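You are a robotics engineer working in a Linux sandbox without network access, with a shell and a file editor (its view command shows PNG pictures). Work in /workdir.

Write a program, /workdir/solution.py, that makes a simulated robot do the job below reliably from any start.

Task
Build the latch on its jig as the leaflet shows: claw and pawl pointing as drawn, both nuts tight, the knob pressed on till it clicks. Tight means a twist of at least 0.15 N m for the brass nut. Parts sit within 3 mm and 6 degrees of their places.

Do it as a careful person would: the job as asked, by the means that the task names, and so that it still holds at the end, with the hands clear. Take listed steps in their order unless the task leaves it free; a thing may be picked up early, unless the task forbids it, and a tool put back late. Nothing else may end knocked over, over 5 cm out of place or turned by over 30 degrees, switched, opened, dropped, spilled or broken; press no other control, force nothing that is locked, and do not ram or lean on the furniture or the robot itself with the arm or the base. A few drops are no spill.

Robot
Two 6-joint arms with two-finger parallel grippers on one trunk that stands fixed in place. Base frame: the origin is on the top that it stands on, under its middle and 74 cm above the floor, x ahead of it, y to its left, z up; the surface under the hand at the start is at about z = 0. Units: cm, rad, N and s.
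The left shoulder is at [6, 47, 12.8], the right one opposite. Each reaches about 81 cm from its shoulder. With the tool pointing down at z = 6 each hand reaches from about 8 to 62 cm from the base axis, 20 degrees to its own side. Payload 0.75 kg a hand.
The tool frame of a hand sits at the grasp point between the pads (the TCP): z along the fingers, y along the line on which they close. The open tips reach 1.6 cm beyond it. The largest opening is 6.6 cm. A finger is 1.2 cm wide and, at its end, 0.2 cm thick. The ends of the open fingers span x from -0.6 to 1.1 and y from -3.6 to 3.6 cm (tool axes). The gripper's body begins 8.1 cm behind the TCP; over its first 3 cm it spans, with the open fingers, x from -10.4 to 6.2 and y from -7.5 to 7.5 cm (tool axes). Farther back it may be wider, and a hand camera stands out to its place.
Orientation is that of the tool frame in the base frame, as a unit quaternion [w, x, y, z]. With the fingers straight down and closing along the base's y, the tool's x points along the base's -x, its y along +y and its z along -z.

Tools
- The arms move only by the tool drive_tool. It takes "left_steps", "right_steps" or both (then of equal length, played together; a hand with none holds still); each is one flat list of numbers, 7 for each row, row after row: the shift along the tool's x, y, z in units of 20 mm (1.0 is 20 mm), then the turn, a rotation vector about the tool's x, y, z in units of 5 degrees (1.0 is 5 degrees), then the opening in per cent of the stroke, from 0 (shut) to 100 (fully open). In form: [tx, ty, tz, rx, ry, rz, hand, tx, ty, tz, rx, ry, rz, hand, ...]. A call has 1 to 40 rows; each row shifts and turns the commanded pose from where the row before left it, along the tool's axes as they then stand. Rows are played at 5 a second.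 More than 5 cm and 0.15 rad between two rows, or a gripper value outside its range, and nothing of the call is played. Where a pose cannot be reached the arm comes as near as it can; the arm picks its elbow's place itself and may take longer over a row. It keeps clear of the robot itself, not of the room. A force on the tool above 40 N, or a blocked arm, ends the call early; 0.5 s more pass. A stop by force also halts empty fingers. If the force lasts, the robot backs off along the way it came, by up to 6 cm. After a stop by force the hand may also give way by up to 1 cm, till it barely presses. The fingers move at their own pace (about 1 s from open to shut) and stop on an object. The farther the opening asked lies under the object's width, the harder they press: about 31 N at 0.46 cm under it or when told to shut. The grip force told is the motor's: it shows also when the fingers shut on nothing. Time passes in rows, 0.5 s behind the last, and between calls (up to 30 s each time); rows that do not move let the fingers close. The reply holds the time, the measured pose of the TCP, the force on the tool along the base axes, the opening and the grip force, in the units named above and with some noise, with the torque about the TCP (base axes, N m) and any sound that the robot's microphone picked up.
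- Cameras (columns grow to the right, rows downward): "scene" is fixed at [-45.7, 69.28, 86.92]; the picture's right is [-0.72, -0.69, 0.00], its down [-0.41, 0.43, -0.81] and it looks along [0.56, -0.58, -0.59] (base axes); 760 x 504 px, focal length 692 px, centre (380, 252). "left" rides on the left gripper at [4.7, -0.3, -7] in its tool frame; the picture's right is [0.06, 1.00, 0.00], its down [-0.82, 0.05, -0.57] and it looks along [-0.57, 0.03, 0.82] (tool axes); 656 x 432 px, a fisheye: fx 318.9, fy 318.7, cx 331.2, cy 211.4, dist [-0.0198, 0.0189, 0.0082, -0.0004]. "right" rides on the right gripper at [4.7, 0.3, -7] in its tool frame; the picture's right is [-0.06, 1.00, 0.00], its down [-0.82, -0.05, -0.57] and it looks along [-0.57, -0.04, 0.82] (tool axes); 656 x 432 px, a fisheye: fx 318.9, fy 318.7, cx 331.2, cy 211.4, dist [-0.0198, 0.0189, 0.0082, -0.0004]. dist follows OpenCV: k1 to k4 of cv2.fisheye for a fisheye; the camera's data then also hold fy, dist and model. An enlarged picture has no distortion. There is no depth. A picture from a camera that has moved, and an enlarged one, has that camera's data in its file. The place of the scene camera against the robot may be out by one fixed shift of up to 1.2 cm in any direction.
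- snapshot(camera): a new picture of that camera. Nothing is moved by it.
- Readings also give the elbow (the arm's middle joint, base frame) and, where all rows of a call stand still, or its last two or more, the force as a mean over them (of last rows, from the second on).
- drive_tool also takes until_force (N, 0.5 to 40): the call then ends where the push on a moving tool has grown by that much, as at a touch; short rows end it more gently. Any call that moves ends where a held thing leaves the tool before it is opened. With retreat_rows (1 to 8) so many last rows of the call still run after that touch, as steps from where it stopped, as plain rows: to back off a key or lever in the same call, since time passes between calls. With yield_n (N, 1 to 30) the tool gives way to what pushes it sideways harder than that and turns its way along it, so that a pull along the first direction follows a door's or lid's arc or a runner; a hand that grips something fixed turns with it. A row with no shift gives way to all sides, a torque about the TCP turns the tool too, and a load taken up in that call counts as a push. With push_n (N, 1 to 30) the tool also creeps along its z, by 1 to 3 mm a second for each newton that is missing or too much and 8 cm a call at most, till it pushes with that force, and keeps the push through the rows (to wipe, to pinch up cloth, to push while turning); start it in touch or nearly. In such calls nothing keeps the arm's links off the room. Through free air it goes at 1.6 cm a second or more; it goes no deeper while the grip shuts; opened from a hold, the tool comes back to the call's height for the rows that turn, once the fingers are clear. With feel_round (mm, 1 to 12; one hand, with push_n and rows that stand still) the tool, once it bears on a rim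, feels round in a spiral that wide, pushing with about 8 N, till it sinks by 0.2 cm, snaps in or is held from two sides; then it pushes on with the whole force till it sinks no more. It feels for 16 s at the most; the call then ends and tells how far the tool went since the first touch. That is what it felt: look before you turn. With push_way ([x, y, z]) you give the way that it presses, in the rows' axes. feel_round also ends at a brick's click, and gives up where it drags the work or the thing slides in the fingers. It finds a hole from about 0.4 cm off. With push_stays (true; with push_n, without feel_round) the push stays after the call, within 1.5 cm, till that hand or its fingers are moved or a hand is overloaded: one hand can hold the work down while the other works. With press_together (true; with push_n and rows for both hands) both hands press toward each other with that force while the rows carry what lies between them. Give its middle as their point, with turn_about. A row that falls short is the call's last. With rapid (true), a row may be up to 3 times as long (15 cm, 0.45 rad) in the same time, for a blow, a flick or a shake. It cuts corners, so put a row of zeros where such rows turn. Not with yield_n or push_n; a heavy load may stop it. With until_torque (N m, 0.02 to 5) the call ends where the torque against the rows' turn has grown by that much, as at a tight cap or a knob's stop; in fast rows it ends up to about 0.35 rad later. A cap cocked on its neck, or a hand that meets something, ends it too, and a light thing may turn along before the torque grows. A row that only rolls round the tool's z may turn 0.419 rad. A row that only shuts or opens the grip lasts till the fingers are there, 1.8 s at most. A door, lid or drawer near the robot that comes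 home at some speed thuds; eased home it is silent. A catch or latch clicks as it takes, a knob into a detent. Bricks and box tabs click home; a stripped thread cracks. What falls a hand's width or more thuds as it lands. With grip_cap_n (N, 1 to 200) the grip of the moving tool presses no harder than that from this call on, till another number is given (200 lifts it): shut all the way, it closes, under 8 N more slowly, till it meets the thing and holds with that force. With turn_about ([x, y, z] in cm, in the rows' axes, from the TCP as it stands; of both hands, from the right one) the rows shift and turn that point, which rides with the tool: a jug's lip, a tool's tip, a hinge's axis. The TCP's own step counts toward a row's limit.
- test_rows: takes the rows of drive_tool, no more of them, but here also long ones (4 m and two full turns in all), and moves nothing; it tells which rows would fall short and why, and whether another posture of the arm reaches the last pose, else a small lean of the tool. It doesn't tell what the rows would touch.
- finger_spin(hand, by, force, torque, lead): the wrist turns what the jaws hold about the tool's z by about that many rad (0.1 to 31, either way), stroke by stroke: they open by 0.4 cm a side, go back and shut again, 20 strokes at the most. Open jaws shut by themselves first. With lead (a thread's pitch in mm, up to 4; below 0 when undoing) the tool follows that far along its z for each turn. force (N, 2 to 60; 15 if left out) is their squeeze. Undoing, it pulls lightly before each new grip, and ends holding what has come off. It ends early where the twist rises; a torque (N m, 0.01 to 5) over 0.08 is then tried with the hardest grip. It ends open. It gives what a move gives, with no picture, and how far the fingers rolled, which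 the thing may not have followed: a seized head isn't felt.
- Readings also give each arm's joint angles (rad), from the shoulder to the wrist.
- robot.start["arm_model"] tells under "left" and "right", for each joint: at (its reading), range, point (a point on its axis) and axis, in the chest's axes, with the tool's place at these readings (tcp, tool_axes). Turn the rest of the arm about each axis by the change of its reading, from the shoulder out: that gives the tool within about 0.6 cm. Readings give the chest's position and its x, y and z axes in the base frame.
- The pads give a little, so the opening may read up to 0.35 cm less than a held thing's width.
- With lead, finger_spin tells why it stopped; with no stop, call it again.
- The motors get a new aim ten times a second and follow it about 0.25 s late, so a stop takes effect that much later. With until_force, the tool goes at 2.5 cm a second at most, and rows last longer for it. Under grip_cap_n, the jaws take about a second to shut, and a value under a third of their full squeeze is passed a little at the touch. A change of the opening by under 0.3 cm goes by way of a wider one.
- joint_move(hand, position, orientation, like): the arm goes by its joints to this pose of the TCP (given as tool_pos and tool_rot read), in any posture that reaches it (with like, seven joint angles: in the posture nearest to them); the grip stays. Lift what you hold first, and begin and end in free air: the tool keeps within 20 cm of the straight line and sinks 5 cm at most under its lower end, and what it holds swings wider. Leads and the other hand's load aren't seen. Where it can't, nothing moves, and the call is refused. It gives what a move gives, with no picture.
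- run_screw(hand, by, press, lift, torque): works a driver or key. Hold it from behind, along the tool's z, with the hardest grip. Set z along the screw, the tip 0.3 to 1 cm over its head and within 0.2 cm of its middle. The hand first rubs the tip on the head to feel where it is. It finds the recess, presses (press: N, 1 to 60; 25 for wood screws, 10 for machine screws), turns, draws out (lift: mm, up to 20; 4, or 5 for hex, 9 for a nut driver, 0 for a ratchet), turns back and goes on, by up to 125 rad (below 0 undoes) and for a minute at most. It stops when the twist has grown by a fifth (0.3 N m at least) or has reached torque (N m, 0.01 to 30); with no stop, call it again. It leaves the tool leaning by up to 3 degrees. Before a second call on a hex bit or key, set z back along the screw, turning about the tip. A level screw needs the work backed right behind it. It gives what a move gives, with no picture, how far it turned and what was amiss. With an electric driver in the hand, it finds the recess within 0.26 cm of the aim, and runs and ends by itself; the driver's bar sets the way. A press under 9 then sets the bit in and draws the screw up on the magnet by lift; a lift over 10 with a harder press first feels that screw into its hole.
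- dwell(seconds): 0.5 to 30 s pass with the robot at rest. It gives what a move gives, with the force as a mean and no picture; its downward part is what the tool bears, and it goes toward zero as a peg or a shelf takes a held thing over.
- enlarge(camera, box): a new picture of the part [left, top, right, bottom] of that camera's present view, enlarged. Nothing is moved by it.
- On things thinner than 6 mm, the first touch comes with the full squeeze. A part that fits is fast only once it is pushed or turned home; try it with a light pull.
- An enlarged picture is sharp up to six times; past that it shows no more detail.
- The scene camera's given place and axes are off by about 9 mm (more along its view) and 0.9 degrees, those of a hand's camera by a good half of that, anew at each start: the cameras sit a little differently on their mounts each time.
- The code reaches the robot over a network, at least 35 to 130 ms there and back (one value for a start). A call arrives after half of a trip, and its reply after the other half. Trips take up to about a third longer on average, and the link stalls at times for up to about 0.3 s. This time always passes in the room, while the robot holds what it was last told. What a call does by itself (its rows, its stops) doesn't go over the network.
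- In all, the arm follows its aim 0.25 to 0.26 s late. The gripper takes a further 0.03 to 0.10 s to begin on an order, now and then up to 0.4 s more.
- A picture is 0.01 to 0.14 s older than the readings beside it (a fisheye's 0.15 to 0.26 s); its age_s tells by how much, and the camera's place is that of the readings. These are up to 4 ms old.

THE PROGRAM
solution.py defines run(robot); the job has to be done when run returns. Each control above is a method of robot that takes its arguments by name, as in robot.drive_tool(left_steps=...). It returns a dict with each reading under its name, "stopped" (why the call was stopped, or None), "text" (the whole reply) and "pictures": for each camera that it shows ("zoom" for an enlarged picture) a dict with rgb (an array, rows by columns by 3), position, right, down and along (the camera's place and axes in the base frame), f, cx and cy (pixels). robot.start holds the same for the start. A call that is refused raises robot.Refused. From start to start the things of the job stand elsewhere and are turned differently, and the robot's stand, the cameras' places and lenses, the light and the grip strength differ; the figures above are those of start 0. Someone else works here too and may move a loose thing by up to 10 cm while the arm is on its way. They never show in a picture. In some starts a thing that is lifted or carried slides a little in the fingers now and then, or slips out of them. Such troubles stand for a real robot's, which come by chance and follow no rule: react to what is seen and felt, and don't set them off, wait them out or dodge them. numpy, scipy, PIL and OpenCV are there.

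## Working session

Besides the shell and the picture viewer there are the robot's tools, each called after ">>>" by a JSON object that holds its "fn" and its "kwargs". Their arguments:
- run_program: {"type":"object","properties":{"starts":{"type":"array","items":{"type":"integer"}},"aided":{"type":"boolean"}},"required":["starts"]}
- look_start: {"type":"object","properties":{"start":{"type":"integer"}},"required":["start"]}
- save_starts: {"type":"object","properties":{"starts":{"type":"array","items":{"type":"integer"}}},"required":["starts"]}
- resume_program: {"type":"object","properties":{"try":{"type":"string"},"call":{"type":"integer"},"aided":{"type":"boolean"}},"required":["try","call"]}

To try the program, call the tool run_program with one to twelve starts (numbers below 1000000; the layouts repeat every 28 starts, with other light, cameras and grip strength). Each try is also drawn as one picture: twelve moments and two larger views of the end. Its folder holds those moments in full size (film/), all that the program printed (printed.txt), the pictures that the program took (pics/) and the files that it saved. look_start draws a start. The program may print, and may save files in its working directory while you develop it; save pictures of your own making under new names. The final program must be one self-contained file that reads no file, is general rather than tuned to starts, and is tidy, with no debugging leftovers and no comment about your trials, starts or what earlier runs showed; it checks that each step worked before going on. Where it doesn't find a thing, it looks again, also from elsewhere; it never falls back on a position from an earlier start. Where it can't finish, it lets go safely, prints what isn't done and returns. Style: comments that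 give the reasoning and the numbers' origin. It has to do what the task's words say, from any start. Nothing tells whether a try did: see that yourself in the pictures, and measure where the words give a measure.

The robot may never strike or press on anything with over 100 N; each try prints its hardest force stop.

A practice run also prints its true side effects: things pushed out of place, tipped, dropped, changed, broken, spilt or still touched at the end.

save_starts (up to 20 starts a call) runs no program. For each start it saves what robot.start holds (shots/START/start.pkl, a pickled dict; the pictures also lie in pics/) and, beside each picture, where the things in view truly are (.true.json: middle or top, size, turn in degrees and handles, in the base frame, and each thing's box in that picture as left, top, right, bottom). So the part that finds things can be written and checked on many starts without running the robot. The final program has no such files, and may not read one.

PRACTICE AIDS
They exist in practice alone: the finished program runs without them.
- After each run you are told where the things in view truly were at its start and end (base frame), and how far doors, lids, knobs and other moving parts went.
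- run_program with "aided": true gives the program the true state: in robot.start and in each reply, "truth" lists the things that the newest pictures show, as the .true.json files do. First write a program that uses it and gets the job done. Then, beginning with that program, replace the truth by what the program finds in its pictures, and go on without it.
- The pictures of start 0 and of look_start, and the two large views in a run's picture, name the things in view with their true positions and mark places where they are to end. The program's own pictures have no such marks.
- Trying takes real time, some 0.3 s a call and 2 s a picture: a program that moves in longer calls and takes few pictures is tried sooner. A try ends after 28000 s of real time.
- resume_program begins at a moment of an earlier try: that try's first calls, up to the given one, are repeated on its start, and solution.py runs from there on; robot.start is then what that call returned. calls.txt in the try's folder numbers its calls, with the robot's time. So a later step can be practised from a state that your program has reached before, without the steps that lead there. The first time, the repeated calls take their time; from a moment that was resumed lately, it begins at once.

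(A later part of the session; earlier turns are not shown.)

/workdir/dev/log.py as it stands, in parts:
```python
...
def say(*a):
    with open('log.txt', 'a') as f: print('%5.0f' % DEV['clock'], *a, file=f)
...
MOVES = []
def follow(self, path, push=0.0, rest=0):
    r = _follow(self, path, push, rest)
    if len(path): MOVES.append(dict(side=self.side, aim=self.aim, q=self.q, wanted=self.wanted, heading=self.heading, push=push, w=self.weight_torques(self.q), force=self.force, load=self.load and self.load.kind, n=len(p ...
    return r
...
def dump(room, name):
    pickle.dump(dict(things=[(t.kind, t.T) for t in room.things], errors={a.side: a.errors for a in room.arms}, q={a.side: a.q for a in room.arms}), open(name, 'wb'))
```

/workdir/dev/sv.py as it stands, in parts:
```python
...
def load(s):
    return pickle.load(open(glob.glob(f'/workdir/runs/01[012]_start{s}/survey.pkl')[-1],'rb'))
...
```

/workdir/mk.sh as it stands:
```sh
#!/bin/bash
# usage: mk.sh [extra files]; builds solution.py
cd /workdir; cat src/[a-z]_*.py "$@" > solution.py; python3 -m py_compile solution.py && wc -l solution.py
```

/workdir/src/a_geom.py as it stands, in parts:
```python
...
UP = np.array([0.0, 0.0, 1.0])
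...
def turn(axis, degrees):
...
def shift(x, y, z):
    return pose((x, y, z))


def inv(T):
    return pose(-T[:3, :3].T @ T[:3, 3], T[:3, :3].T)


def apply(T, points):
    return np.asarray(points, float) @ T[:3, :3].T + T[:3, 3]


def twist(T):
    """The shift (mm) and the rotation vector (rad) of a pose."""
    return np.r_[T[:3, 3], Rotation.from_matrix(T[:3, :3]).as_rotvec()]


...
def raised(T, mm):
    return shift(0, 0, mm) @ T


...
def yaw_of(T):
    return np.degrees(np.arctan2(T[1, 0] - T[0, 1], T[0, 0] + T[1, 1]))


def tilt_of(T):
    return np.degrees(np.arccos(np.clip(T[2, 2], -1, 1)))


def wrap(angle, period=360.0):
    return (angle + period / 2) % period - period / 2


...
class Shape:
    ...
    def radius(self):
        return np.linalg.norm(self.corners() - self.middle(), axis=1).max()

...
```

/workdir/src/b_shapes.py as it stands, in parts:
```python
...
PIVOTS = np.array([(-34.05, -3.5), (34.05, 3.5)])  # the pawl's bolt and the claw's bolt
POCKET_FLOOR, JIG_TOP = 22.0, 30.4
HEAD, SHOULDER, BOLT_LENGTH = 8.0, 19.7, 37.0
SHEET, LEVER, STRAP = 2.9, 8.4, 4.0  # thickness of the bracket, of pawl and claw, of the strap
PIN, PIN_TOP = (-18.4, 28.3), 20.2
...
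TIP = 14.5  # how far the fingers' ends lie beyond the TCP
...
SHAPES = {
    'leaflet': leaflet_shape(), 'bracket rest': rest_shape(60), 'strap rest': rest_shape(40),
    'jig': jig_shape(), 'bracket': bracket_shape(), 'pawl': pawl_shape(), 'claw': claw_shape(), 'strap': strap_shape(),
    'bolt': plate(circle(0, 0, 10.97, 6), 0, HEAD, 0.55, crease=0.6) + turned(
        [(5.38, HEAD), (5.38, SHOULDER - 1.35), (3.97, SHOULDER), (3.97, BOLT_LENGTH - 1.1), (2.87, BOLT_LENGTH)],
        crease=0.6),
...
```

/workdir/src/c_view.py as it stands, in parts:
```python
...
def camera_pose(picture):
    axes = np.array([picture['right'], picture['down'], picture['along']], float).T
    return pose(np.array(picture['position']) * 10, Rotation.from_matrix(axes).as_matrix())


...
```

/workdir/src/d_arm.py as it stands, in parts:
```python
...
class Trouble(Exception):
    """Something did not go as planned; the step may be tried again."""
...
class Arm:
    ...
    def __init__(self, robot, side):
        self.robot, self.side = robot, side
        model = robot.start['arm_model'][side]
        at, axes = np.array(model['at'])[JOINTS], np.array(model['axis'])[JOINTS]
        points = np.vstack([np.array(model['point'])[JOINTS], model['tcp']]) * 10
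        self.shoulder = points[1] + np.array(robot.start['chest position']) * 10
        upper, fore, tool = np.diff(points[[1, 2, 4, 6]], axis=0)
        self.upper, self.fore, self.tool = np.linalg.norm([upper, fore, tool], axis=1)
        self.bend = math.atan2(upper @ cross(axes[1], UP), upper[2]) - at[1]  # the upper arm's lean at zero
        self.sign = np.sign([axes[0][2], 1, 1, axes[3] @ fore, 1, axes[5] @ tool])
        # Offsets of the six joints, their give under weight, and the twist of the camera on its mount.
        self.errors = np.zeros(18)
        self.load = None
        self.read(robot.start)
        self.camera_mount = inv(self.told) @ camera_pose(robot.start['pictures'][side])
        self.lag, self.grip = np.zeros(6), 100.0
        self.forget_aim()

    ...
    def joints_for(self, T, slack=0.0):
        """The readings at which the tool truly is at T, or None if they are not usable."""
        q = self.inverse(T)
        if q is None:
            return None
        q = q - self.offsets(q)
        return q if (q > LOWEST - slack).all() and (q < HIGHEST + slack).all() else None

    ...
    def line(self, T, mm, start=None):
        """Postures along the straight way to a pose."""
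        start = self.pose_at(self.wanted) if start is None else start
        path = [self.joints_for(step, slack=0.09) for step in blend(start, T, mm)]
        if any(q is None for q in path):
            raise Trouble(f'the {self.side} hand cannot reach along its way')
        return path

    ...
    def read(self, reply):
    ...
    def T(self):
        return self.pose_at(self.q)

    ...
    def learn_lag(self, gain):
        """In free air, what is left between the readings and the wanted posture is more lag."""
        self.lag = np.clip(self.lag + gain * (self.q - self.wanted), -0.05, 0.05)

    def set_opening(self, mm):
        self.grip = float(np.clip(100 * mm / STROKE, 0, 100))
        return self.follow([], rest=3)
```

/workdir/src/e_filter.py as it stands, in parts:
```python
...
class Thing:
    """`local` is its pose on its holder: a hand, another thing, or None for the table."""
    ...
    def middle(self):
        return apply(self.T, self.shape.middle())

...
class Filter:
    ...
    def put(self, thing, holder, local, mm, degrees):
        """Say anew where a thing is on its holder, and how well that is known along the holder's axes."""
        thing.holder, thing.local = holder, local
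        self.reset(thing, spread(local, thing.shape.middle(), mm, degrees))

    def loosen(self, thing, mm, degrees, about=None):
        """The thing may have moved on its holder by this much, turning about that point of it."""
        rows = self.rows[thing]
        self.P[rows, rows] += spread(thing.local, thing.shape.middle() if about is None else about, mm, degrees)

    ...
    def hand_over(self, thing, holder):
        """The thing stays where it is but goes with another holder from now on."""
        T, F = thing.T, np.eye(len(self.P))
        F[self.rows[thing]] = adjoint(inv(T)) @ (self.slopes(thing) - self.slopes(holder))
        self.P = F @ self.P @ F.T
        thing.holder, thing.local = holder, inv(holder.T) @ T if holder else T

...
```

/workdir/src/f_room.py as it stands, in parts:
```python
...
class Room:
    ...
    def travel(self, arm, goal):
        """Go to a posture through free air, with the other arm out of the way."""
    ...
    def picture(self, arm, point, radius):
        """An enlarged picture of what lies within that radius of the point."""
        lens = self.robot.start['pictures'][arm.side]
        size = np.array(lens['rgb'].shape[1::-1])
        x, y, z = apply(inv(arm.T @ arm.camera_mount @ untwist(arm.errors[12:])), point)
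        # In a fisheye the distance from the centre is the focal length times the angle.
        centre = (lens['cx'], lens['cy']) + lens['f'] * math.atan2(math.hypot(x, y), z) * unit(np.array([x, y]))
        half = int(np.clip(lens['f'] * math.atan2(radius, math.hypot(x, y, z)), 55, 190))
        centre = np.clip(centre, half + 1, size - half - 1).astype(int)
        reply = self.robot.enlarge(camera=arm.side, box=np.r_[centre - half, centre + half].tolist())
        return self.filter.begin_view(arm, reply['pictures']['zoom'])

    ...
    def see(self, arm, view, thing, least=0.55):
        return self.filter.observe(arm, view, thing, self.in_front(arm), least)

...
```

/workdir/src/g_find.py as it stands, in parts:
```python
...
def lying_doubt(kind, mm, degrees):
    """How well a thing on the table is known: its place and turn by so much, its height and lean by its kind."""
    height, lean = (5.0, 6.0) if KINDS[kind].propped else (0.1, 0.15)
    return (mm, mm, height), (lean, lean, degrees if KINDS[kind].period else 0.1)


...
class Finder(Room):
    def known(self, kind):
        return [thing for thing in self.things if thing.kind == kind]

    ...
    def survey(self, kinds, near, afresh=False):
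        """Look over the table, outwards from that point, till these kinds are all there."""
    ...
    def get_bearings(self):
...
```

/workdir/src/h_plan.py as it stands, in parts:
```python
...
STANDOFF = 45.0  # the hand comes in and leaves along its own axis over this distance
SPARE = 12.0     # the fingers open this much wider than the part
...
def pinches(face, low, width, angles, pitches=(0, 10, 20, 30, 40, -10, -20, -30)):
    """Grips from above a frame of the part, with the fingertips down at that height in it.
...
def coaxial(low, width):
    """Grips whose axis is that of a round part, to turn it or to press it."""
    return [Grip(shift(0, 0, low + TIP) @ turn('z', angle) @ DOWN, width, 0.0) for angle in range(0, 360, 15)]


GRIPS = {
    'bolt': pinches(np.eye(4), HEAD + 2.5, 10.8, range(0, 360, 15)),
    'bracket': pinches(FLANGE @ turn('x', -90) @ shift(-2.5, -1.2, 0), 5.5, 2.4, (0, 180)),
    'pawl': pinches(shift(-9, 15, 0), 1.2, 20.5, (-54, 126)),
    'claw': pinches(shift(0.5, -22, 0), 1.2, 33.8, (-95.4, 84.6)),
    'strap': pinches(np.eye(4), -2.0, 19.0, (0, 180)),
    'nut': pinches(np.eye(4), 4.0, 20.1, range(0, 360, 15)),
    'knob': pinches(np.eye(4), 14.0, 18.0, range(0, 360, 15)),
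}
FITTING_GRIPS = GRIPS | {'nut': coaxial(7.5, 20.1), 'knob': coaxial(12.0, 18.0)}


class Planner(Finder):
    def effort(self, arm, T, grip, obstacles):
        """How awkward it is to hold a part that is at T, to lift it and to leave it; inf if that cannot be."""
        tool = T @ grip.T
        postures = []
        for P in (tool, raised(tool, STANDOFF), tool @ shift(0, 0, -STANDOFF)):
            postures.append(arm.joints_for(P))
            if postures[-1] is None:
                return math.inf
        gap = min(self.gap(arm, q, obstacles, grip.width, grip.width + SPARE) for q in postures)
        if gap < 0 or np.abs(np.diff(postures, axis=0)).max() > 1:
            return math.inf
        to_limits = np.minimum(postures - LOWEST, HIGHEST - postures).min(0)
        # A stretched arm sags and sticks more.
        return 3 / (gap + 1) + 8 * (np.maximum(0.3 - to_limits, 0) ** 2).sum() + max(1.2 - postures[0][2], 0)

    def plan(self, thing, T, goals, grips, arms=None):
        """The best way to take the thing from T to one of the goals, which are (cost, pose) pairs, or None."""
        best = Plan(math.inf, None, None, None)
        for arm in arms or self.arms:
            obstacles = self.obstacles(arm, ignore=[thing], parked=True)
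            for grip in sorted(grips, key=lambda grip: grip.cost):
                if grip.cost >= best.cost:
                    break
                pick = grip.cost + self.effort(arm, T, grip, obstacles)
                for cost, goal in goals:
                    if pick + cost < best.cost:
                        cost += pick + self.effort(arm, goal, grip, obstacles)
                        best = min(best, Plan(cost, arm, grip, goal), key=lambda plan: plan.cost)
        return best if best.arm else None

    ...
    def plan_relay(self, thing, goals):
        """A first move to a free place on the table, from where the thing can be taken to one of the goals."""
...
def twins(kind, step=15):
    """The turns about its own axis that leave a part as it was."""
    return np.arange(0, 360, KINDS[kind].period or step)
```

```bash
cd /workdir; python3 - <<'E'
import re
s=open('src/d_arm.py').read()
s=s.replace("""        self.camera_mount = inv(self.told) @ camera_pose(robot.start['pictures'][side])
""","""        self.lens = robot.start['pictures'][side]
        self.camera_mount = inv(self.told) @ camera_pose(self.lens)
""")
open('src/d_arm.py','w').write(s)
s=open('src/f_room.py').read()
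s=s.replace("""        lens = self.robot.start['pictures'][arm.side]
        size = np.array(lens['rgb'].shape[1::-1])
""","""        lens, size = arm.lens, np.array(arm.lens['rgb'].shape[1::-1])
""")
open('src/f_room.py','w').write(s)

s=open('src/h_plan.py').read()
s=s.replace("""    'pawl': pinches(shift(-9, 15, 0), 1.2, 20.5, (-54, 126)),
    'claw': pinches(shift(0.5, -22, 0), 1.2, 33.8, (-95.4, 84.6)),
""","""    'pawl': pinches(shift(-9, 15, 0), 1.2, 20.5, (-54, 126)),
    'claw': pinches(shift(0.5, -22, 0), 1.2, 33.8, (-95.4, 84.6)),
""")
s=s.replace("""FITTING_GRIPS = GRIPS | {'nut': coaxial(7.5, 20.1), 'knob': coaxial(12.0, 18.0)}
""","""FITTING_GRIPS = GRIPS | {'nut': coaxial(7.5, 20.1)}
""")
s=s.replace("""    'knob': pinches(np.eye(4), 14.0, 18.0, range(0, 360, 15)),
""","""    'knob': pinches(np.eye(4), 14.0, 18.0, range(0, 360, 15)),
""")
s=s.replace("""    def effort(self, arm, T, grip, obstacles):
        \"\"\"How awkward it is to hold a part that is at T, to lift it and to leave it; inf if that cannot be.\"\"\"
        tool = T @ grip.T
        postures = []
        for P in (tool, raised(tool, STANDOFF), tool @ shift(0, 0, -STANDOFF)):
            postures.append(arm.joints_for(P))
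            if postures[-1] is None:
                return math.inf
""","""    def effort(self, arm, T, grip, obstacles, rise):
        \"\"\"How awkward it is to hold a part that is at T, to lift it and to leave it; inf if that cannot be.\"\"\"
        tool = T @ grip.T
        postures = []
        for P in (raised(tool, rise), tool @ shift(0, 0, -rise), tool):
            postures.append(arm.joints_for(P))
            if postures[-1] is None:
                return math.inf
        obstacles = obstacles[np.linalg.norm(obstacles[:, :3] - tool[:3, 3], axis=1) < 350]
""")
s=s.replace("max(1.2 - postures[0][2], 0)","max(1.2 - postures[-1][2], 0)")
s=s.replace("self.effort(arm, T, grip, obstacles)","self.effort(arm, T, grip, obstacles, STANDOFF)").replace("self.effort(arm, goal, grip, obstacles)","self.effort(arm, goal, grip, obstacles, RISE[thing.kind])")
s=s.replace("""

class Planner""","""# How high over its place a part is before it can be moved sideways, and the fingers once they have left it.
RISE = {'bolt': 35.0, 'bracket': 39.0, 'pawl': 36.0, 'claw': 36.0, 'strap': 28.0, 'nut': 22.0, 'knob': 22.0}


class Planner""")
open('src/h_plan.py','w').write(s)
E
cat > src/i_hands.py <<'E'


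# ----------------------------------------------------------------------------------------------
# Taking parts up and setting them down.
# ----------------------------------------------------------------------------------------------
FINGERTIPS = [(3.8, y, TIP) for y in (-15, 15)]


class Missing(Trouble):
    """A part is not where it was believed to be."""


def apart(A, B, points):
    """How far each of these points of a body lies, at pose A, from where it lies at pose B."""
    return apply(A, points) - apply(B, points)


class Hands(Planner):
    def look(self, arm, thing, around=(), radius=None):
        """One picture of the thing and of what is around it; says whether the thing was made out."""
        view = self.picture(arm, thing.middle(), radius or thing.shape.radius() + 20)
        for other in around:
            self.see(arm, view, other, least=0.6)
        return self.see(arm, view, thing), view

    def settle(self, arm, T, points=FINGERTIPS, tolerance=0.7, away=UP):
        """Bring these points of the tool to their places at T. Friction swallows small steps, so each
        correction is a new approach from the same side."""
        arm.follow(arm.line(T, 5), rest=2)
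        for _ in range(5):
            miss = apart(arm.T, T, points) * (1, 1, 0.7)
            note('settle', miss.mean(0))
            arm.learn_lag(0.6)
            if np.linalg.norm(miss, axis=1).max() < tolerance:
                return
            back = shift(*8 * away) @ T
            arm.follow(arm.line(back, 8) + arm.line(T, 4, start=back), rest=2)

    def refind(self, arm, thing):
        """Look at a part that lies loose, allowing that it has been moved a little."""
        self.filter.loosen(thing, *lying_doubt(thing.kind, 2, 3))
        seen, view = self.look(arm, thing, radius=thing.shape.radius() + 25)
        if not seen:
            self.filter.loosen(thing, *lying_doubt(thing.kind, 6, 8))
            if not self.see(arm, view, thing, least=0.65):
                raise Missing(f'the {thing.kind} is not where it was')

    def pick(self, thing, arm, grip):
        self.travel(arm, arm.joints_for(thing.T @ grip.T @ shift(0, 0, -STANDOFF), slack=0.05))
        arm.set_opening(grip.width + SPARE)
        before = thing.T
        self.refind(arm, thing)
        note('refound', np.abs(apart(thing.T @ grip.T, before @ grip.T, FINGERTIPS)).max())
        away = -(thing.T @ grip.T)[:3, 2]
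        # The last look is from just over the part, so that the arm's errors have no way left to change.
        self.settle(arm, thing.T @ grip.T @ shift(0, 0, -20), tolerance=2.0, away=away)
        self.filter.loosen(thing, 0.2, 0.3)
        if not self.look(arm, thing)[0]:
            raise Missing(f'the {thing.kind} is not where it was')
        self.settle(arm, thing.T @ grip.T, tolerance=1.0, away=away)
        arm.set_opening(0)
        arm.follow([], rest=2)
        note('grip', thing.kind, arm.opening, grip.width, twist(inv(thing.T @ grip.T) @ arm.T))
        self.filter.hand_over(thing, arm)
        arm.load = thing
        self.filter.loosen(thing, (0.5, 1.0, 0.5), 2.0)
        arm.follow(arm.line(raised(arm.T, STANDOFF), 6), rest=2)
        arm.learn_lag(0.6)
        self.check_load(arm)

    def check_load(self, arm, around=()):
        """See how the part sits in the fingers: it may have slid."""
        thing = arm.load
        before = thing.local
        self.filter.loosen(thing, 0.4, 1.0)
        seen, view = self.look(arm, thing, around, radius=max(thing.shape.radius() + 15, 70 * bool(around)))
        if not seen:
            self.filter.loosen(thing, (4, 1, 4), (4, 12, 4))
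            seen = self.see(arm, view, thing)
        note('load', thing.kind, arm.opening, apart(thing.local, before, thing.shape.middle()),
             np.degrees(twist(thing.local @ inv(before))[3:]))
        if not seen:
            raise Missing(f'the {thing.kind} is no longer in the hand')

    def let_go(self, arm, holder, width, rise):
        thing = arm.load
        arm.set_opening(width + SPARE)
        arm.load = None
        self.filter.hand_over(thing, holder)
        arm.follow(arm.line(arm.T @ shift(0, 0, -rise), 6), rest=2)

    def set_down(self, arm, T, width):
        """Put what the hand holds on the table at T."""
        thing = arm.load
        self.travel(arm, arm.joints_for(raised(T, RISE[thing.kind]) @ inv(thing.local), slack=0.09))
        self.check_load(arm)
        self.settle(arm, raised(T, 6) @ inv(thing.local), tolerance=1.5)
        arm.follow(arm.line(raised(T, -0.5) @ inv(thing.local), 2), rest=2)
        self.let_go(arm, None, width, RISE[thing.kind])
        self.filter.put(thing, None, T, *lying_doubt(thing.kind, 3, 4))
        self.refind(arm, thing)
E
cat > src/j_job.py <<'E'


# ----------------------------------------------------------------------------------------------
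# The latch, in the leaflet's order.
# ----------------------------------------------------------------------------------------------
BOLT_TIPS = POCKET_FLOOR + BOLT_LENGTH
LEVER_LEVEL = JIG_TOP + SHEET


class Step(NamedTuple):
    name: str
    kind: str
    seat: np.ndarray  # the part's place on the jig
    entry: float      # how far over its place it meets the pocket or the pins
    pins: tuple = ()  # the steps that put in what it goes over
    drop: float = 0.0  # it is let go this far over its place


def seat(x, y, z, degrees=0.0):
    return shift(x, y, z) @ turn('z', degrees)


STEPS = [
    Step('left bolt', 'bolt', seat(*PIVOTS[0], POCKET_FLOOR), JIG_TOP - POCKET_FLOOR),
    Step('right bolt', 'bolt', seat(*PIVOTS[1], POCKET_FLOOR), JIG_TOP - POCKET_FLOOR),
    Step('bracket', 'bracket', seat(0, 0, JIG_TOP), BOLT_TIPS - JIG_TOP, ('left bolt', 'right bolt')),
    Step('pawl', 'pawl', seat(*PIVOTS[0], LEVER_LEVEL, -0.8), BOLT_TIPS - LEVER_LEVEL, ('left bolt',)),
    Step('claw', 'claw', seat(*PIVOTS[1], LEVER_LEVEL), BOLT_TIPS - LEVER_LEVEL, ('right bolt',)),
    Step('strap', 'strap', seat(0, 0, LEVER_LEVEL + LEVER, 5.87), BOLT_TIPS - LEVER_LEVEL - LEVER,
         ('left bolt', 'right bolt'), drop=3.0),
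    Step('left nut', 'nut', seat(*PIVOTS[0], LEVER_LEVEL + LEVER + STRAP), 13.3, ('left bolt',)),
    Step('right nut', 'nut', seat(*PIVOTS[1], LEVER_LEVEL + LEVER + STRAP), 13.3, ('right bolt',)),
    Step('knob', 'knob', seat(*PIVOTS[0] + PIN, LEVER_LEVEL + LEVER), PIN_TOP - LEVER, ('pawl',)),
]


class Builder(Hands):
    def __init__(self, robot):
        super().__init__(robot)
        self.jig, self.fitted = None, {}

    def place_of(self, step):
        """The part's place on the jig, going by where the tips of its pins are seen to be."""
        pins = [self.fitted[name] for name in step.pins]
        tips = np.array([apply(pin.local, (*PIN, PIN_TOP) if pin.kind == 'pawl' else (0, 0, BOLT_LENGTH)) for pin in pins])
        if not pins:
            return step.seat
        degrees = yaw_of(step.seat)
        if len(pins) == 2:
            degrees += math.degrees(math.atan2(*(tips[1] - tips[0])[1::-1]) - math.atan2(*PIVOTS[1][::-1]))
        return seat(*tips.mean(0)[:2], step.seat[2, 3], degrees)

    def goals(self, step):
        """The poses in which the part may be let go, with their costs."""
        place = self.jig.T @ raised(self.place_of(step), step.drop)
        goals = [(0.0, place @ turn('z', angle)) for angle in twins(step.kind)]
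        if step.kind == 'bracket':
            # Its flange leans the hand towards the leaflet; tipping it forwards gives the hand room.
            goals += [(degrees / 6, raised(place, 6) @ turn('x', degrees)) for degrees in (6, 12)]
        return goals

    def loose(self, kind):
        return [thing for thing in self.known(kind) if thing not in self.fitted.values()]

    def fetch(self, step):
        """Take up a part for this step, by way of a free place on the table if no one grip will do."""
        for _ in range(3):
            if not self.loose(step.kind):
                self.survey([step.kind], near=self.jig.middle())
            things = self.loose(step.kind)
            plans = [(self.plan(thing, thing.T, self.goals(step), FITTING_GRIPS[step.kind]), thing) for thing in things]
            direct = [pair for pair in plans if pair[0]]
            if direct:
                plan, thing = min(direct, key=lambda pair: pair[0].cost)
                note('PLAN', step.name, plan.arm.side, plan.cost, plan.grip.cost, tilt_of(plan.goal))
                self.pick(thing, plan.arm, plan.grip)
                return plan
            plan = self.plan_relay(things[0], self.goals(step))
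            if not plan:
                raise Trouble(f'no grip is free for the {step.kind}')
            note('RELAY', step.name, plan.arm.side, plan.cost, plan.grip.cost, plan.goal[:3, 3])
            self.pick(things[0], plan.arm, plan.grip)
            self.set_down(plan.arm, plan.goal, plan.grip.width)

    def line_up(self, step, plan):
        """Bring the part to just over its pocket or pins. Returns the tool's pose for the part at its goal."""
        arm, thing = plan.arm, plan.arm.load
        variant = inv(self.jig.T @ self.place_of(step)) @ plan.goal

        def tool():
            return self.jig.T @ self.place_of(step) @ variant @ inv(thing.local)

        around = [self.jig] + [self.fitted[name] for name in step.pins]
        points = apply(thing.local, apply(inv(step.seat @ variant), [(*PIVOTS[i], step.seat[2, 3]) for i in (0, 1)])
                       if len(step.pins) == 2 else [(0, 0, 0)])
        self.travel(arm, arm.joints_for(raised(tool(), max(RISE[step.kind], step.entry + 9)), slack=0.09))
        self.check_load(arm, around)
        over = step.entry - variant[2, 3] + 3.5
        self.settle(arm, raised(tool(), over), points, 1.2)
        self.check_load(arm, around)
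        self.settle(arm, raised(tool(), over), points, 0.6)
        return tool(), over, points

    def fit(self, step):
        plan = self.fetch(step)
        arm, thing = plan.arm, plan.arm.load
        tool, over, points = self.line_up(step, plan)
        for height in np.linspace(over, 0, math.ceil(over / 9) + 1)[1:]:
            arm.follow(arm.line(raised(tool, height), 2.5), rest=2)
            note('down', height, apart(arm.T, raised(tool, height), points).mean(0), arm.force)
        self.check_load(arm, [self.jig])
        note('before release', twist(inv(self.jig.T @ step.seat) @ thing.T) * [1, 1, 1, 57.3, 57.3, 57.3])
        self.let_go(arm, self.jig, plan.grip.width, RISE[step.kind])
        angle = min(twins(step.kind), key=lambda a: abs(wrap(yaw_of(thing.local) - yaw_of(step.seat) - a)))
        self.filter.put(thing, self.jig, self.place_of(step) @ turn('z', angle), (1, 1, 1.5), (2, 2, 3))
        self.fitted[step.name] = thing
        seen, _ = self.look(arm, thing, [self.jig], 80)
        note('FITTED', step.name, seen, twist(inv(step.seat @ turn('z', angle)) @ thing.local) * [1, 1, 1, 57.3, 57.3, 57.3])
E
python3 - <<'E'
s=open('/workdir/dev/log.py').read()
s+='''
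def note(*a): say(*[('%.2f' % x if isinstance(x, float) else x) for x in a])
class Counting:
    def __init__(self, robot): self._r = robot; self.start = robot.start; self.n = 0
    def __getattr__(self, name):
        if name == 'Refused': return self._r.Refused
        f = getattr(self._r, name)
        def g(**kw):
            self.n += 1
            return f(**kw)
        return g
class _P(pickle.Pickler):
    def persistent_id(self, o):
        if isinstance(o, Counting): return 'robot'
        if isinstance(o, type) and globals().get(o.__name__) is o and o.__module__ == Thing.__module__: return 'class ' + o.__name__
        for k, v in SHAPES.items():
            if o is v: return 'shape ' + k
def checkpoint(room, name):
    say('CHECKPOINT', name, 'call', room.robot.n)
    with open('cp_%s.pkl' % name.replace(' ', '_'), 'wb') as f: _P(f).dump((room, room.robot.n))
def restore(path, robot):
    class U(pickle.Unpickler):
        def persistent_load(self, pid):
            return robot if pid == 'robot' else globals()[pid[6:]] if pid.startswith('class') else SHAPES[pid[6:]]
    room, n = U(open(path, 'rb')).load(); robot.n = n
    return room
'''
open('/workdir/dev/log.py','w').write(s)
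E
cat > dev/exp6.py <<'E'
def run(robot):
    import traceback
    b = Builder(Counting(robot))
    try:
        b.jig = b.get_bearings()
        checkpoint(b, 'bearings')
        for step in STEPS[:6]:
            b.fit(step)
            checkpoint(b, step.name)
    except Exception as e:
        say(traceback.format_exc()); print(repr(e))
    pickle.dump(MOVES, open('moves.pkl', 'wb'))
E
./mk.sh dev/log.py dev/exp6.py
```

```text
1712 solution.py
```

>>> {"fn": "run_program", "kwargs": {"starts": [6,12], "aided": true}}

```text
start 6: the program ran to its end; ended at 384 s after 177 calls; force stops 0; side effects: none; picture: runs/013_start6/film.png
truly, at the start (base frame, cm): latch bracket middle [19.9, 9.2, 1.8], turned -116.0 degrees; pivot bolt middle [10.2, -4.2, 1.8], turned -18.0 degrees; pivot bolt middle [32.2, -6.9, 1.8], turned -62.0 degrees; forked claw middle [20.0, -49.7, 0.4], turned -22.0 degrees; latch pawl middle [24.2, -21.1, 1.0], turned -175.0 degrees; cover strap middle [22.9, -37.7, 1.4], turned -92.0 degrees; brass nut middle [5.3, -17.5, 0.8], turned 114.0 degrees; brass nut middle [30.9, -0.4, 0.8], turned 172.0 degrees; release knob middle [8.4, -13.2, 1.3], turned 112.0 degrees; strap rest middle [22.9, -37.7, 0.6], turned -92.0 degrees; leaflet middle [47.4, -7.0, 13.3], turned -90.0 degrees; bracket rest middle [16.5, 15.2, 0.6], turned -60.0 degrees
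truly, at the end (base frame, cm): latch bracket middle [23.4, -7.0, 4.1], turned -91.0 degrees; pivot bolt middle [22.6, -3.9, 4.0], turned -30.0 degrees; pivot bolt middle [23.3, -10.7, 4.0], turned -150.0 degrees; forked claw middle [20.0, -49.7, 0.4], turned -22.0 degrees; latch pawl middle [23.9, -4.9, 4.3], turned -89.0 degrees; cover strap middle [22.9, -37.7, 1.4], turned -92.0 degrees; brass nut middle [5.3, -17.5, 0.8], turned 114.0 degrees; brass nut middle [30.9, -0.4, 0.8], turned 172.0 degrees; release knob middle [8.4, -13.2, 1.3], turned 112.0 degrees; strap rest middle [22.9, -37.7, 0.6], turned -92.0 degrees; bracket rest middle [16.4, 15.3, 0.6], turned -61.0 degrees
Missing('the claw is no longer in the hand')

start 12: the program ran to its end; ended at 303 s after 133 calls; force stops 0; side effects: none; picture: runs/013_start12/film.png
truly, at the start (base frame, cm): latch bracket middle [30.4, 14.6, 1.1], turned -170.0 degrees; pivot bolt middle [24.2, -35.0, 1.8], turned -175.0 degrees; pivot bolt middle [21.9, -20.5, 1.8], turned 95.0 degrees; forked claw middle [12.3, -30.0, 0.4], turned 16.0 degrees; latch pawl middle [25.2, -53.5, 1.0], turned 161.0 degrees; cover strap middle [31.9, -28.5, 1.4], turned -115.0 degrees; brass nut middle [36.3, 4.7, 0.8], turned 56.0 degrees; brass nut middle [12.8, -13.4, 0.8], turned -171.0 degrees; release knob middle [18.5, -26.5, 1.3], turned -65.0 degrees; strap rest middle [31.9, -28.5, 0.6], turned -115.0 degrees; leaflet middle [57.4, -16.5, 13.3], turned -91.0 degrees
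truly, at the end (base frame, cm): latch bracket middle [33.4, -12.0, 4.1], turned -89.0 degrees; pivot bolt middle [32.6, -8.9, 4.0], turned 150.0 degrees; pivot bolt middle [33.3, -15.7, 4.0], turned -90.0 degrees; forked claw middle [12.3, -30.0, 0.4], turned 16.0 degrees; latch pawl middle [25.2, -53.5, 1.0], turned 161.0 degrees; cover strap middle [31.9, -28.5, 1.4], turned -115.0 degrees; brass nut middle [36.3, 4.7, 0.8], turned 56.0 degrees; brass nut middle [12.8, -13.4, 0.8], turned -171.0 degrees; release knob middle [18.5, -26.5, 1.3], turned -65.0 degrees; bracket rest middle [21.8, 9.9, 0.6], turned -89.0 degrees; strap rest middle [31.9, -28.5, 0.6], turned -115.0 degrees; leaflet middle [57.4, -16.5, 13.3], turned -91.0 degrees
Missing('the pawl is not where it was')
```

```bash
cd /workdir; sed -n '/bearings/,$p' runs/013_start6/log.txt | cut -c1-150
```

```text
  104 CHECKPOINT bearings call 36
  104 PLAN left bolt right 0.86 0.11 0.02
  121   v14 r bolt ok sup 0.94 shown 1.00 sur 3 [2.06 0.23 0.03] [-0.14 -0.25  4.39] post 0.94
  121 refound 2.65
  124 settle [-0.19  1.44  1.2 ]
  124   v15 r bolt ok sup 0.96 shown 1.00 sur 2 [ 0.15 -0.01  0.02] [-0.21 -0.38  0.25] post 0.96
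  126 settle [1.52 0.4  0.14]
  128 settle [ 0.38 -1.05  0.26]
  130 settle [0.82 0.06 0.49]
  132 grip bolt 9.50 10.80 [-0.91 -0.46  0.77 -0.    0.   -0.  ]
  135   v16 r bolt ok sup 0.96 shown 0.67 sur 1 [ 0.46 -0.34 -0.12] [-0.41 -0.74  0.05] post 0.96
  135 load bolt 9.50 [-0.42 -0.31 -0.05] [ 0.37 -0.76  0.03]
  138   v17 r jig ok sup 0.85 shown 0.78 sur 2 [0.36 0.38 0.88] [-0.03  0.02  0.03] post 0.82
  138   v17 r bolt ok sup 0.89 shown 0.64 sur 3 [ 0.63 -0.32  0.  ] [-0.06  0.11 -0.14] post 0.88
  138 load bolt 9.50 [-0.5  -0.17 -0.4 ] [0.02 0.04 0.14]
  141 settle [1.68 1.36 0.73]
  143 settle [-0.46  0.16  0.37]
  143   v18 r jig ok sup 0.91 shown 0.70 sur 1 [0.19 0.17 0.29] [-0.06  0.05 -0.03] post 0.93
  143   v18 r bolt ok sup 0.81 shown 0.65 sur 1 [-0.17  0.05 -0.3 ] [-0.31  0.48 -0.4 ] post 0.83
  143 load bolt 9.50 [ 0.18 -0.03  0.19] [0.31 0.36 0.46]
  145 settle [-0.35  0.74 -1.27]
  147 settle [-0.45  0.17  1.59]
  149 settle [-0.17  0.4  -0.3 ]
  151 down 5.95 [-0.35  1.12  1.53] [ 0.9 -1.9  5. ]
  152 down 0.00 [-0.28  0.73  7.03] [ 0.9 -2.8 14.6]
  152   v19 r jig ok sup 0.93 shown 0.66 sur 1 [-0.25  0.04  0.1 ] [-0.07  0.04 -0.02] post 0.92
  152   v19 r bolt ok sup 0.81 shown 0.61 sur 1 [-0.19  0.02 -0.06] [ 0.65  0.17 -0.11] post 0.79
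  152 load bolt 9.50 [ 0.14 -0.04  0.12] [-0.59  0.32  0.  ]
  152 before release [ -0.78  -0.2    6.95   0.97   0.84 119.99]
  158   v20 r jig ok sup 0.92 shown 0.80 sur 0 [0.04 0.16 0.18] [ 0.01  0.02 -0.01] post 0.92
  158   v20 r bolt ok sup 0.84 shown 1.00 sur 0 [ 0.06 -0.07 -1.06] [ 0.08 -0.72 -0.25] post 0.80
  158 FITTED left bolt True [ 0.17 -0.13 -0.66 -0.28 -0.66 -0.25]
  158 CHECKPOINT left bolt call 63
  158 PLAN right bolt right 0.69 0.00 0.02
  170   v21 r bolt ok sup 0.93 shown 1.00 sur 1 [-0.57 -0.01 -0.3 ] [-0.16  0.29 -1.35] post 0.93
  170 refound 0.48
  173 settle [ 0.99 -1.44 -0.16]
  173   v22 r bolt ok sup 0.94 shown 1.00 sur 0 [-0.1  -0.06  0.08] [-0.04  0.13 -0.07] post 0.93
  175 settle [ 1.   -0.38  0.88]
  177 settle [1.53 0.67 1.17]
  179 settle [-0.3  -0.41 -0.93]
  181 settle [-0.49  0.87 -0.1 ]
  182 settle [0.54 1.37 1.02]
  187 grip bolt 9.70 10.80 [-0.76  0.33  0.83 -0.   -0.   -0.  ]
  190   v23 r bolt ok sup 0.92 shown 0.72 sur 0 [ 0.04 -0.36  0.23] [-0.03 -0.03 -0.59] post 0.92
  190 load bolt 9.70 [ 0.    0.35 -0.16] [-0.03  0.03  0.59]
  195   v24 r jig ok sup 0.82 shown 0.66 sur 0 [ 0.12 -0.28  0.17] [-0.04  0.03  0.03] post 0.85
  195   v24 r bolt ok sup 0.91 shown 0.72 sur 3 [-0.15 -0.16 -0.87] [ 0.56 -0.48  0.63] post 0.89
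  195 load bolt 9.70 [0.3  0.15 0.54] [ 0.49 -0.54 -0.62]
  198 settle [ 0.19  1.   -0.31]
  198   v25 r jig ok sup 0.85 shown 0.60 sur 1 [0.01 0.07 0.23] [-0.04  0.01  0.05] post 0.82
  198   v25 r bolt ok sup 0.90 shown 0.71 sur 1 [ 0.1   0.62 -0.5 ] [-0.09  0.28  0.79] post 0.91
  198 load bolt 9.70 [-0.38 -0.08  0.15] [-0.26  0.08 -0.78]
  200 settle [ 0.62  0.74 -0.66]
  202 settle [-0.5  -1.06  0.62]
  204 settle [0.47 0.94 0.45]
  206 settle [ 0.64 -0.49 -0.52]
  207 settle [ 0.32 -1.26  0.18]
  211 down 5.95 [0.25 0.55 0.9 ] [0.  1.7 2.9]
  212 down 0.00 [0.15 0.43 2.15] [0.  2.7 2.5]
  212   v26 r jig ok sup 0.82 shown 0.62 sur 0 [-0.05 -0.03 -0.01] [-0.07  0.04  0.01] post 0.82
  212   v26 r bolt ok sup 0.92 shown 0.59 sur 1 [-0.07  0.06 -0.62] [ 0.01 -0.09  0.71] post 0.92
  212 load bolt 9.70 [0.08 0.08 0.37] [ 0.09 -0.01 -0.7 ]
  212 before release [-0.21 -0.12  1.79  0.25  0.39  0.59]
  217   v27 r jig ok sup 0.83 shown 0.64 sur 0 [ 0.04 -0.14  0.  ] [-0.05 -0.01 -0.03] post 0.82
  217   v27 r bolt ok sup 0.86 shown 0.87 sur 2 [-0.11  0.49 -1.61] [ 0.4  -0.55  2.3 ] post 0.86
  217 FITTED right bolt True [-0.52  0.07 -1.51  0.6   0.32  2.21]
  217 CHECKPOINT right bolt call 94
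  217 PLAN bracket right 0.59 0.00 0.01
  223   v28 r bracket ok sup 0.88 shown 0.93 sur 0 [ 0.4   0.25 -0.79] [0.11 0.77 0.19] post 0.87
  223 refound 1.59
  228 settle [-0.87 -0.25  1.02]
  228   v29 r bracket ok sup 0.84 shown 0.88 sur 0 [-0.24  0.06 -0.05] [0.03 0.06 0.01] post 0.83
  231 settle [ 1.33 -0.34 -0.35]
  233 settle [-1.27 -0.03 -1.36]
  235 settle [ 0.27 -0.09 -1.1 ]
  237 settle [1.38 1.11 0.86]
  239 settle [-0.46 -0.95 -0.35]
  243 grip bracket 2.70 2.40 [ 1.57 -0.32  1.39 -0.01  0.01 -0.  ]
  246   v30 r bracket ok sup 0.85 shown 0.83 sur 2 [-0.64  0.4   1.  ] [ 0.53  1.54 -0.12] post 0.86
  246 load bracket 2.70 [-0.15  1.15 -0.45] [-1.6   0.08  0.27]
  251   v31 r jig ok sup 0.85 shown 0.50 sur 0 [-0.27 -0.16 -0.07] [ 0.02  0.03 -0.07] post 0.85
  251   v31 r bolt ok sup 0.73 shown 0.35 sur 1 [ 0.61 -0.34  1.17] [-0.03 -0.   -0.04] post 0.72
  251   v31 r bracket ok sup 0.86 shown 0.81 sur 1 [-0.19 -0.19  0.24] [ 0.3  -0.4  -0.32] post 0.86
  251 load bracket 2.70 [ 0.16  0.27 -0.14] [ 0.39 -0.38  0.17]
  254 settle [1.74 0.43 0.74]
  256 settle [ 1.78  0.61 -0.11]
  258 settle [-0.13 -1.84 -1.65]
  260 settle [1.58 0.35 0.16]
  262 settle [0.27 0.21 1.14]
  264   v32 r jig ok sup 0.84 shown 0.50 sur 1 [ 0.08 -0.08 -0.12] [ 0.06 -0.   -0.06] post 0.83
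  264   v32 r bolt ok sup 0.71 shown 0.28 sur 1 [ 0.72 -0.23  1.22] [ 0.01 -0.04  0.03] post 0.65
  264   v32 r bracket ok sup 0.84 shown 0.82 sur 0 [ 0.06 -0.24 -0.12] [ 0.06 -0.15  0.01] post 0.84
  264 load bracket 2.70 [ 0.2  -0.07  0.12] [ 0.14 -0.05 -0.03]
  267 settle [-1.06 -0.98 -0.43]
  269 settle [-0.87  0.42 -0.95]
  271 settle [-1.15  0.16 -0.87]
  273 settle [ 0.15  0.92 -0.14]
  275 settle [-0.55 -0.14  0.83]
  279 down 24.08 [0.31 1.06 2.42] [1.1 1.2 0.8]
  281 down 16.05 [0.6  1.21 2.76] [0.5 0.  1.1]
  283 down 8.03 [0.51 1.6  2.39] [1.5 1.8 2.3]
  284 down 0.00 [0.61 2.16 6.81] [0.2 0.7 4.9]
  284   v33 r jig ok sup 0.81 shown 0.49 sur 1 [-0.32  0.27 -0.41] [-0.01 -0.03 -0.12] post 0.75
  284   v33 r bracket ok sup 0.65 shown 0.76 sur 4 [-0.4   0.53  0.3 ] [-0.5   0.85 -0.91] post 0.60
  284 load bracket 2.50 [-0.43  0.41 -0.26] [-0.84  0.1   1.  ]
  284 before release [-2.38 -0.01  7.39 -0.72 -0.44 -1.41]
  291   v34 r jig ok sup 0.79 shown 0.37 sur 1 [ 0.08  0.27 -0.23] [-0.06 -0.13  0.05] post 0.77
  291   v34 r bracket ok sup 0.86 shown 0.84 sur 1 [-0.37 -0.27  0.49] [ 0.   -0.76 -0.8 ] post 0.86
  291 FITTED bracket True [ 0.28 -0.57  0.42  0.75  0.   -0.85]
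  291 CHECKPOINT bracket call 132
  291 PLAN pawl right 0.58 0.00 0.02
  302   v35 r pawl ok sup 0.88 shown 1.00 sur 0 [0.15 1.11 0.31] [ 0.07  0.01 -0.17] post 0.86
  302 refound 0.81
  306 settle [0.24 0.73 0.59]
  306   v36 r pawl ok sup 0.91 shown 1.00 sur 0 [0.08 0.06 0.32] [ 0.09 -0.   -0.1 ] post 0.90
  309 settle [-0.11  1.68  1.16]
  311 settle [ 0.2  -0.32  0.24]
  314 grip pawl 20.90 20.50 [-0.27  0.63 -0.24 -0.    0.    0.  ]
  316   v37 r pawl ok sup 0.84 shown 0.99 sur 1 [ 0.74  0.35 -0.02] [-1.62  0.44  0.31] post 0.84
  316 load pawl 20.90 [-0.2   0.79  0.01] [ 1.36 -0.96 -0.29]
  322   v38 r jig ok sup 0.93 shown 0.38 sur 0 [-0.1  -0.21 -0.2 ] [-0.04 -0.   -0.03] post 0.91
  322   v38 r bolt ok sup 0.84 shown 0.13 sur 0 [-0.14  0.03  0.14] [-0.06 -0.02  0.01] post 0.83
  322   v38 r pawl ok sup 0.90 shown 0.99 sur 1 [-0.24 -0.04  0.28] [-0.29  0.45  0.09] post 0.90
  322 load pawl 20.90 [ 0.16  0.09 -0.14] [-0.02  0.53 -0.07]
  326 settle [0.26 0.25 1.17]
  328 settle [-0.41 -0.01  0.4 ]
  328   v39 r jig ok sup 0.90 shown 0.36 sur 1 [ 0.17  0.   -0.18] [-0.01 -0.04 -0.06] post 0.88
  328   v39 r bolt ok sup 0.81 shown 0.16 sur 0 [-0.08 -0.    0.19] [-0.02  0.05 -0.02] post 0.75
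  328   v39 r pawl ok sup 0.90 shown 0.99 sur 0 [ 0.14 -0.01  0.1 ] [-0.14  0.17  0.04] post 0.89
  328 load pawl 20.90 [-0.1  -0.08 -0.1 ] [ 0.01  0.22 -0.04]
  331 settle [-0.47 -0.08 -0.32]
  333 down 21.90 [-0.37 -0.08 -0.15] [0.5 0.7 1.3]
  334 down 14.60 [0.35 1.66 0.41] [1.  0.3 1.2]
  336 down 7.30 [ 0.15  0.98 -0.28] [0.2 1.  1. ]
  338 down 0.00 [0.29 0.79 0.28] [1.1 2.  2.8]
  338   v40 r jig ok sup 0.91 shown 0.27 sur 0 [ 0.03 -0.06 -0.04] [-0.04 -0.    0.02] post 0.92
  338   v40 r pawl ok sup 0.85 shown 0.94 sur 1 [-0.43 -0.16  0.31] [-0.47  0.65 -0.07] post 0.84
  338 load pawl 20.90 [ 0.35  0.08 -0.14] [0.01 0.79 0.09]
  338 before release [-0.6  -0.49  0.53 -0.44 -0.28  0.37]
  344   v41 r jig ok sup 0.90 shown 0.39 sur 0 [-0.03  0.09  0.12] [ 0.02 -0.01  0.  ] post 0.90
  344   v41 r pawl ok sup 0.86 shown 0.94 sur 1 [-0.39  0.15  0.88] [0.55 1.12 0.66] post 0.83
  344 FITTED pawl True [-0.03 -1.    1.07 -1.12  0.53  0.65]
  344 CHECKPOINT pawl call 157
  344 PLAN claw right 2.23 0.25 0.01
  354   v42 r claw ok sup 0.85 shown 1.00 sur 1 [ 1.18  1.11 -0.15] [ 0.02  0.   -0.01] post 0.85
  354 refound 1.24
  357   ! drive_tool None | right hand out of reach, approached as far as the arm can: row 1 (row 1: the arm would meet the robot's body; short by 0.9
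  357 settle [ 7.18  1.93 16.78]
  358   ! drive_tool None | right hand out of reach, approached as far as the arm can: row 1 (row 1: the arm would meet the robot's body; short by 0.7
  358 settle [ 7.28  1.93 16.78]
  359   ! drive_tool None | right hand out of reach, approached as far as the arm can: row 3 (row 3: the arm would meet the robot's body; short by 0.4
  359 settle [ 4.08  2.22 19.2 ]
  361 settle [ 5.72  0.12 20.39]
  363 settle [ 5.92 -2.16 20.32]
  365   v43 r claw ok sup 0.83 shown 1.00 sur 0 [ 0.07 -0.11 -0.25] [ 0.02  0.03 -0.02] post 0.85
  367   ! drive_tool None | right hand out of reach, approached as far as the arm can: row 1 (row 1: the arm would meet the robot's body; short by 0.5
  367 settle [ 5.98  1.03 34.87]
  369 settle [ 6.   -1.2  35.01]
  371 settle [ 6.92 -3.73 35.08]
  373 settle [ 7.59 -4.32 35.37]
  375 settle [ 6.87 -4.55 36.06]
  380 grip claw 0.00 33.80 [ -9.61   7.6  -51.66   0.02  -0.03   0.01]
  384   v44 r claw NO sup 0.21 shown 1.00 sur 1 [-0.31  0.66  0.03] [-0.4   0.43 -1.17] 
  384   v44 r claw NO sup 0.29 shown 1.00 sur 14 [-0.33  5.84  5.8 ] [-11.57   7.9   -8.89] 
  384 load claw 0.00 [0. 0. 0.] [0. 0. 0.]
  384 Traceback (most recent call last):
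  File "solution.py", line 1708, in run
    b.fit(step)
    ~~~~~^^^^^^
  File "solution.py", line 1606, in fit
    plan = self.fetch(step)
  File "solution.py", line 1577, in fetch
    self.pick(thing, plan.arm, plan.grip)
    ~~~~~~~~~^^^^^^^^^^^^^^^^^^^^^^^^^^^^
  File "solution.py", line 1469, in pick
    self.check_load(arm)
    ~~~~~~~~~~~~~~~^^^^^
  File "solution.py", line 1483, in check_load
    raise Missing(f'the {thing.kind} is no longer in the hand')
<run_path>.Missing: the claw is no longer in the hand
```

```bash
cd /workdir; tail -32 runs/013_start12/log.txt | cut -c1-150
```

```text
  266 settle [-0.19 -0.5  -1.62]
  270 down 24.07 [0.2  1.41 3.71] [1.3 0.8 0.1]
  272 down 16.05 [0.51 1.97 2.55] [0.9 1.  0. ]
  273 down 8.02 [0.54 2.27 3.39] [2.2 0.2 0.1]
  275 down 0.00 [0.72 3.01 8.14] [ 0.7 -1.   6.3]
  275   v33 r jig ok sup 0.76 shown 0.27 sur 1 [-0.3   0.03 -0.02] [-0.01  0.06 -0.04] post 0.70
  275   v33 r bracket ok sup 0.78 shown 0.65 sur 7 [-0.86  0.03  0.34] [ 1.25  1.23 -0.02] post 0.79
  275 load bracket 2.70 [ 0.06 -0.83 -0.13] [ 1.29  1.12 -0.18]
  275 before release [-3.1  -0.26  8.52 -0.93  2.03 -0.53]
  281   v34 r jig ok sup 0.79 shown 0.39 sur 1 [-0.04 -0.16  0.41] [-0.02  0.05 -0.02] post 0.83
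  281   v34 r bracket ok sup 0.91 shown 0.68 sur 1 [-0.48 -0.76  0.53] [-0.09 -0.57  1.36] post 0.90
  281 FITTED bracket True [ 0.91 -0.39  0.51  0.57 -0.09  1.1 ]
  281 CHECKPOINT bracket call 129
  281 RELAY pawl left 3.89 0.44 [164.02 -52.97   0.  ]
  303   v35 l pawl NO sup 0.23 shown 0.70 sur 7 [ 1.68 -5.23  1.5 ] [-0.2  -0.02  4.96] 
  303   v35 l pawl NO sup 0.22 shown 0.71 sur 17 [22.58  2.22  0.38] [  0.01  -0.07 -16.82] 
  303 Traceback (most recent call last):
  File "solution.py", line 1708, in run
    b.fit(step)
    ~~~~~^^^^^^
  File "solution.py", line 1606, in fit
    plan = self.fetch(step)
  File "solution.py", line 1583, in fetch
    self.pick(things[0], plan.arm, plan.grip)
    ~~~~~~~~~^^^^^^^^^^^^^^^^^^^^^^^^^^^^^^^^
  File "solution.py", line 1452, in pick
    self.refind(arm, thing)
    ~~~~~~~~~~~^^^^^^^^^^^^
  File "solution.py", line 1446, in refind
    raise Missing(f'the {thing.kind} is not where it was')
<run_path>.Missing: the pawl is not where it was
```

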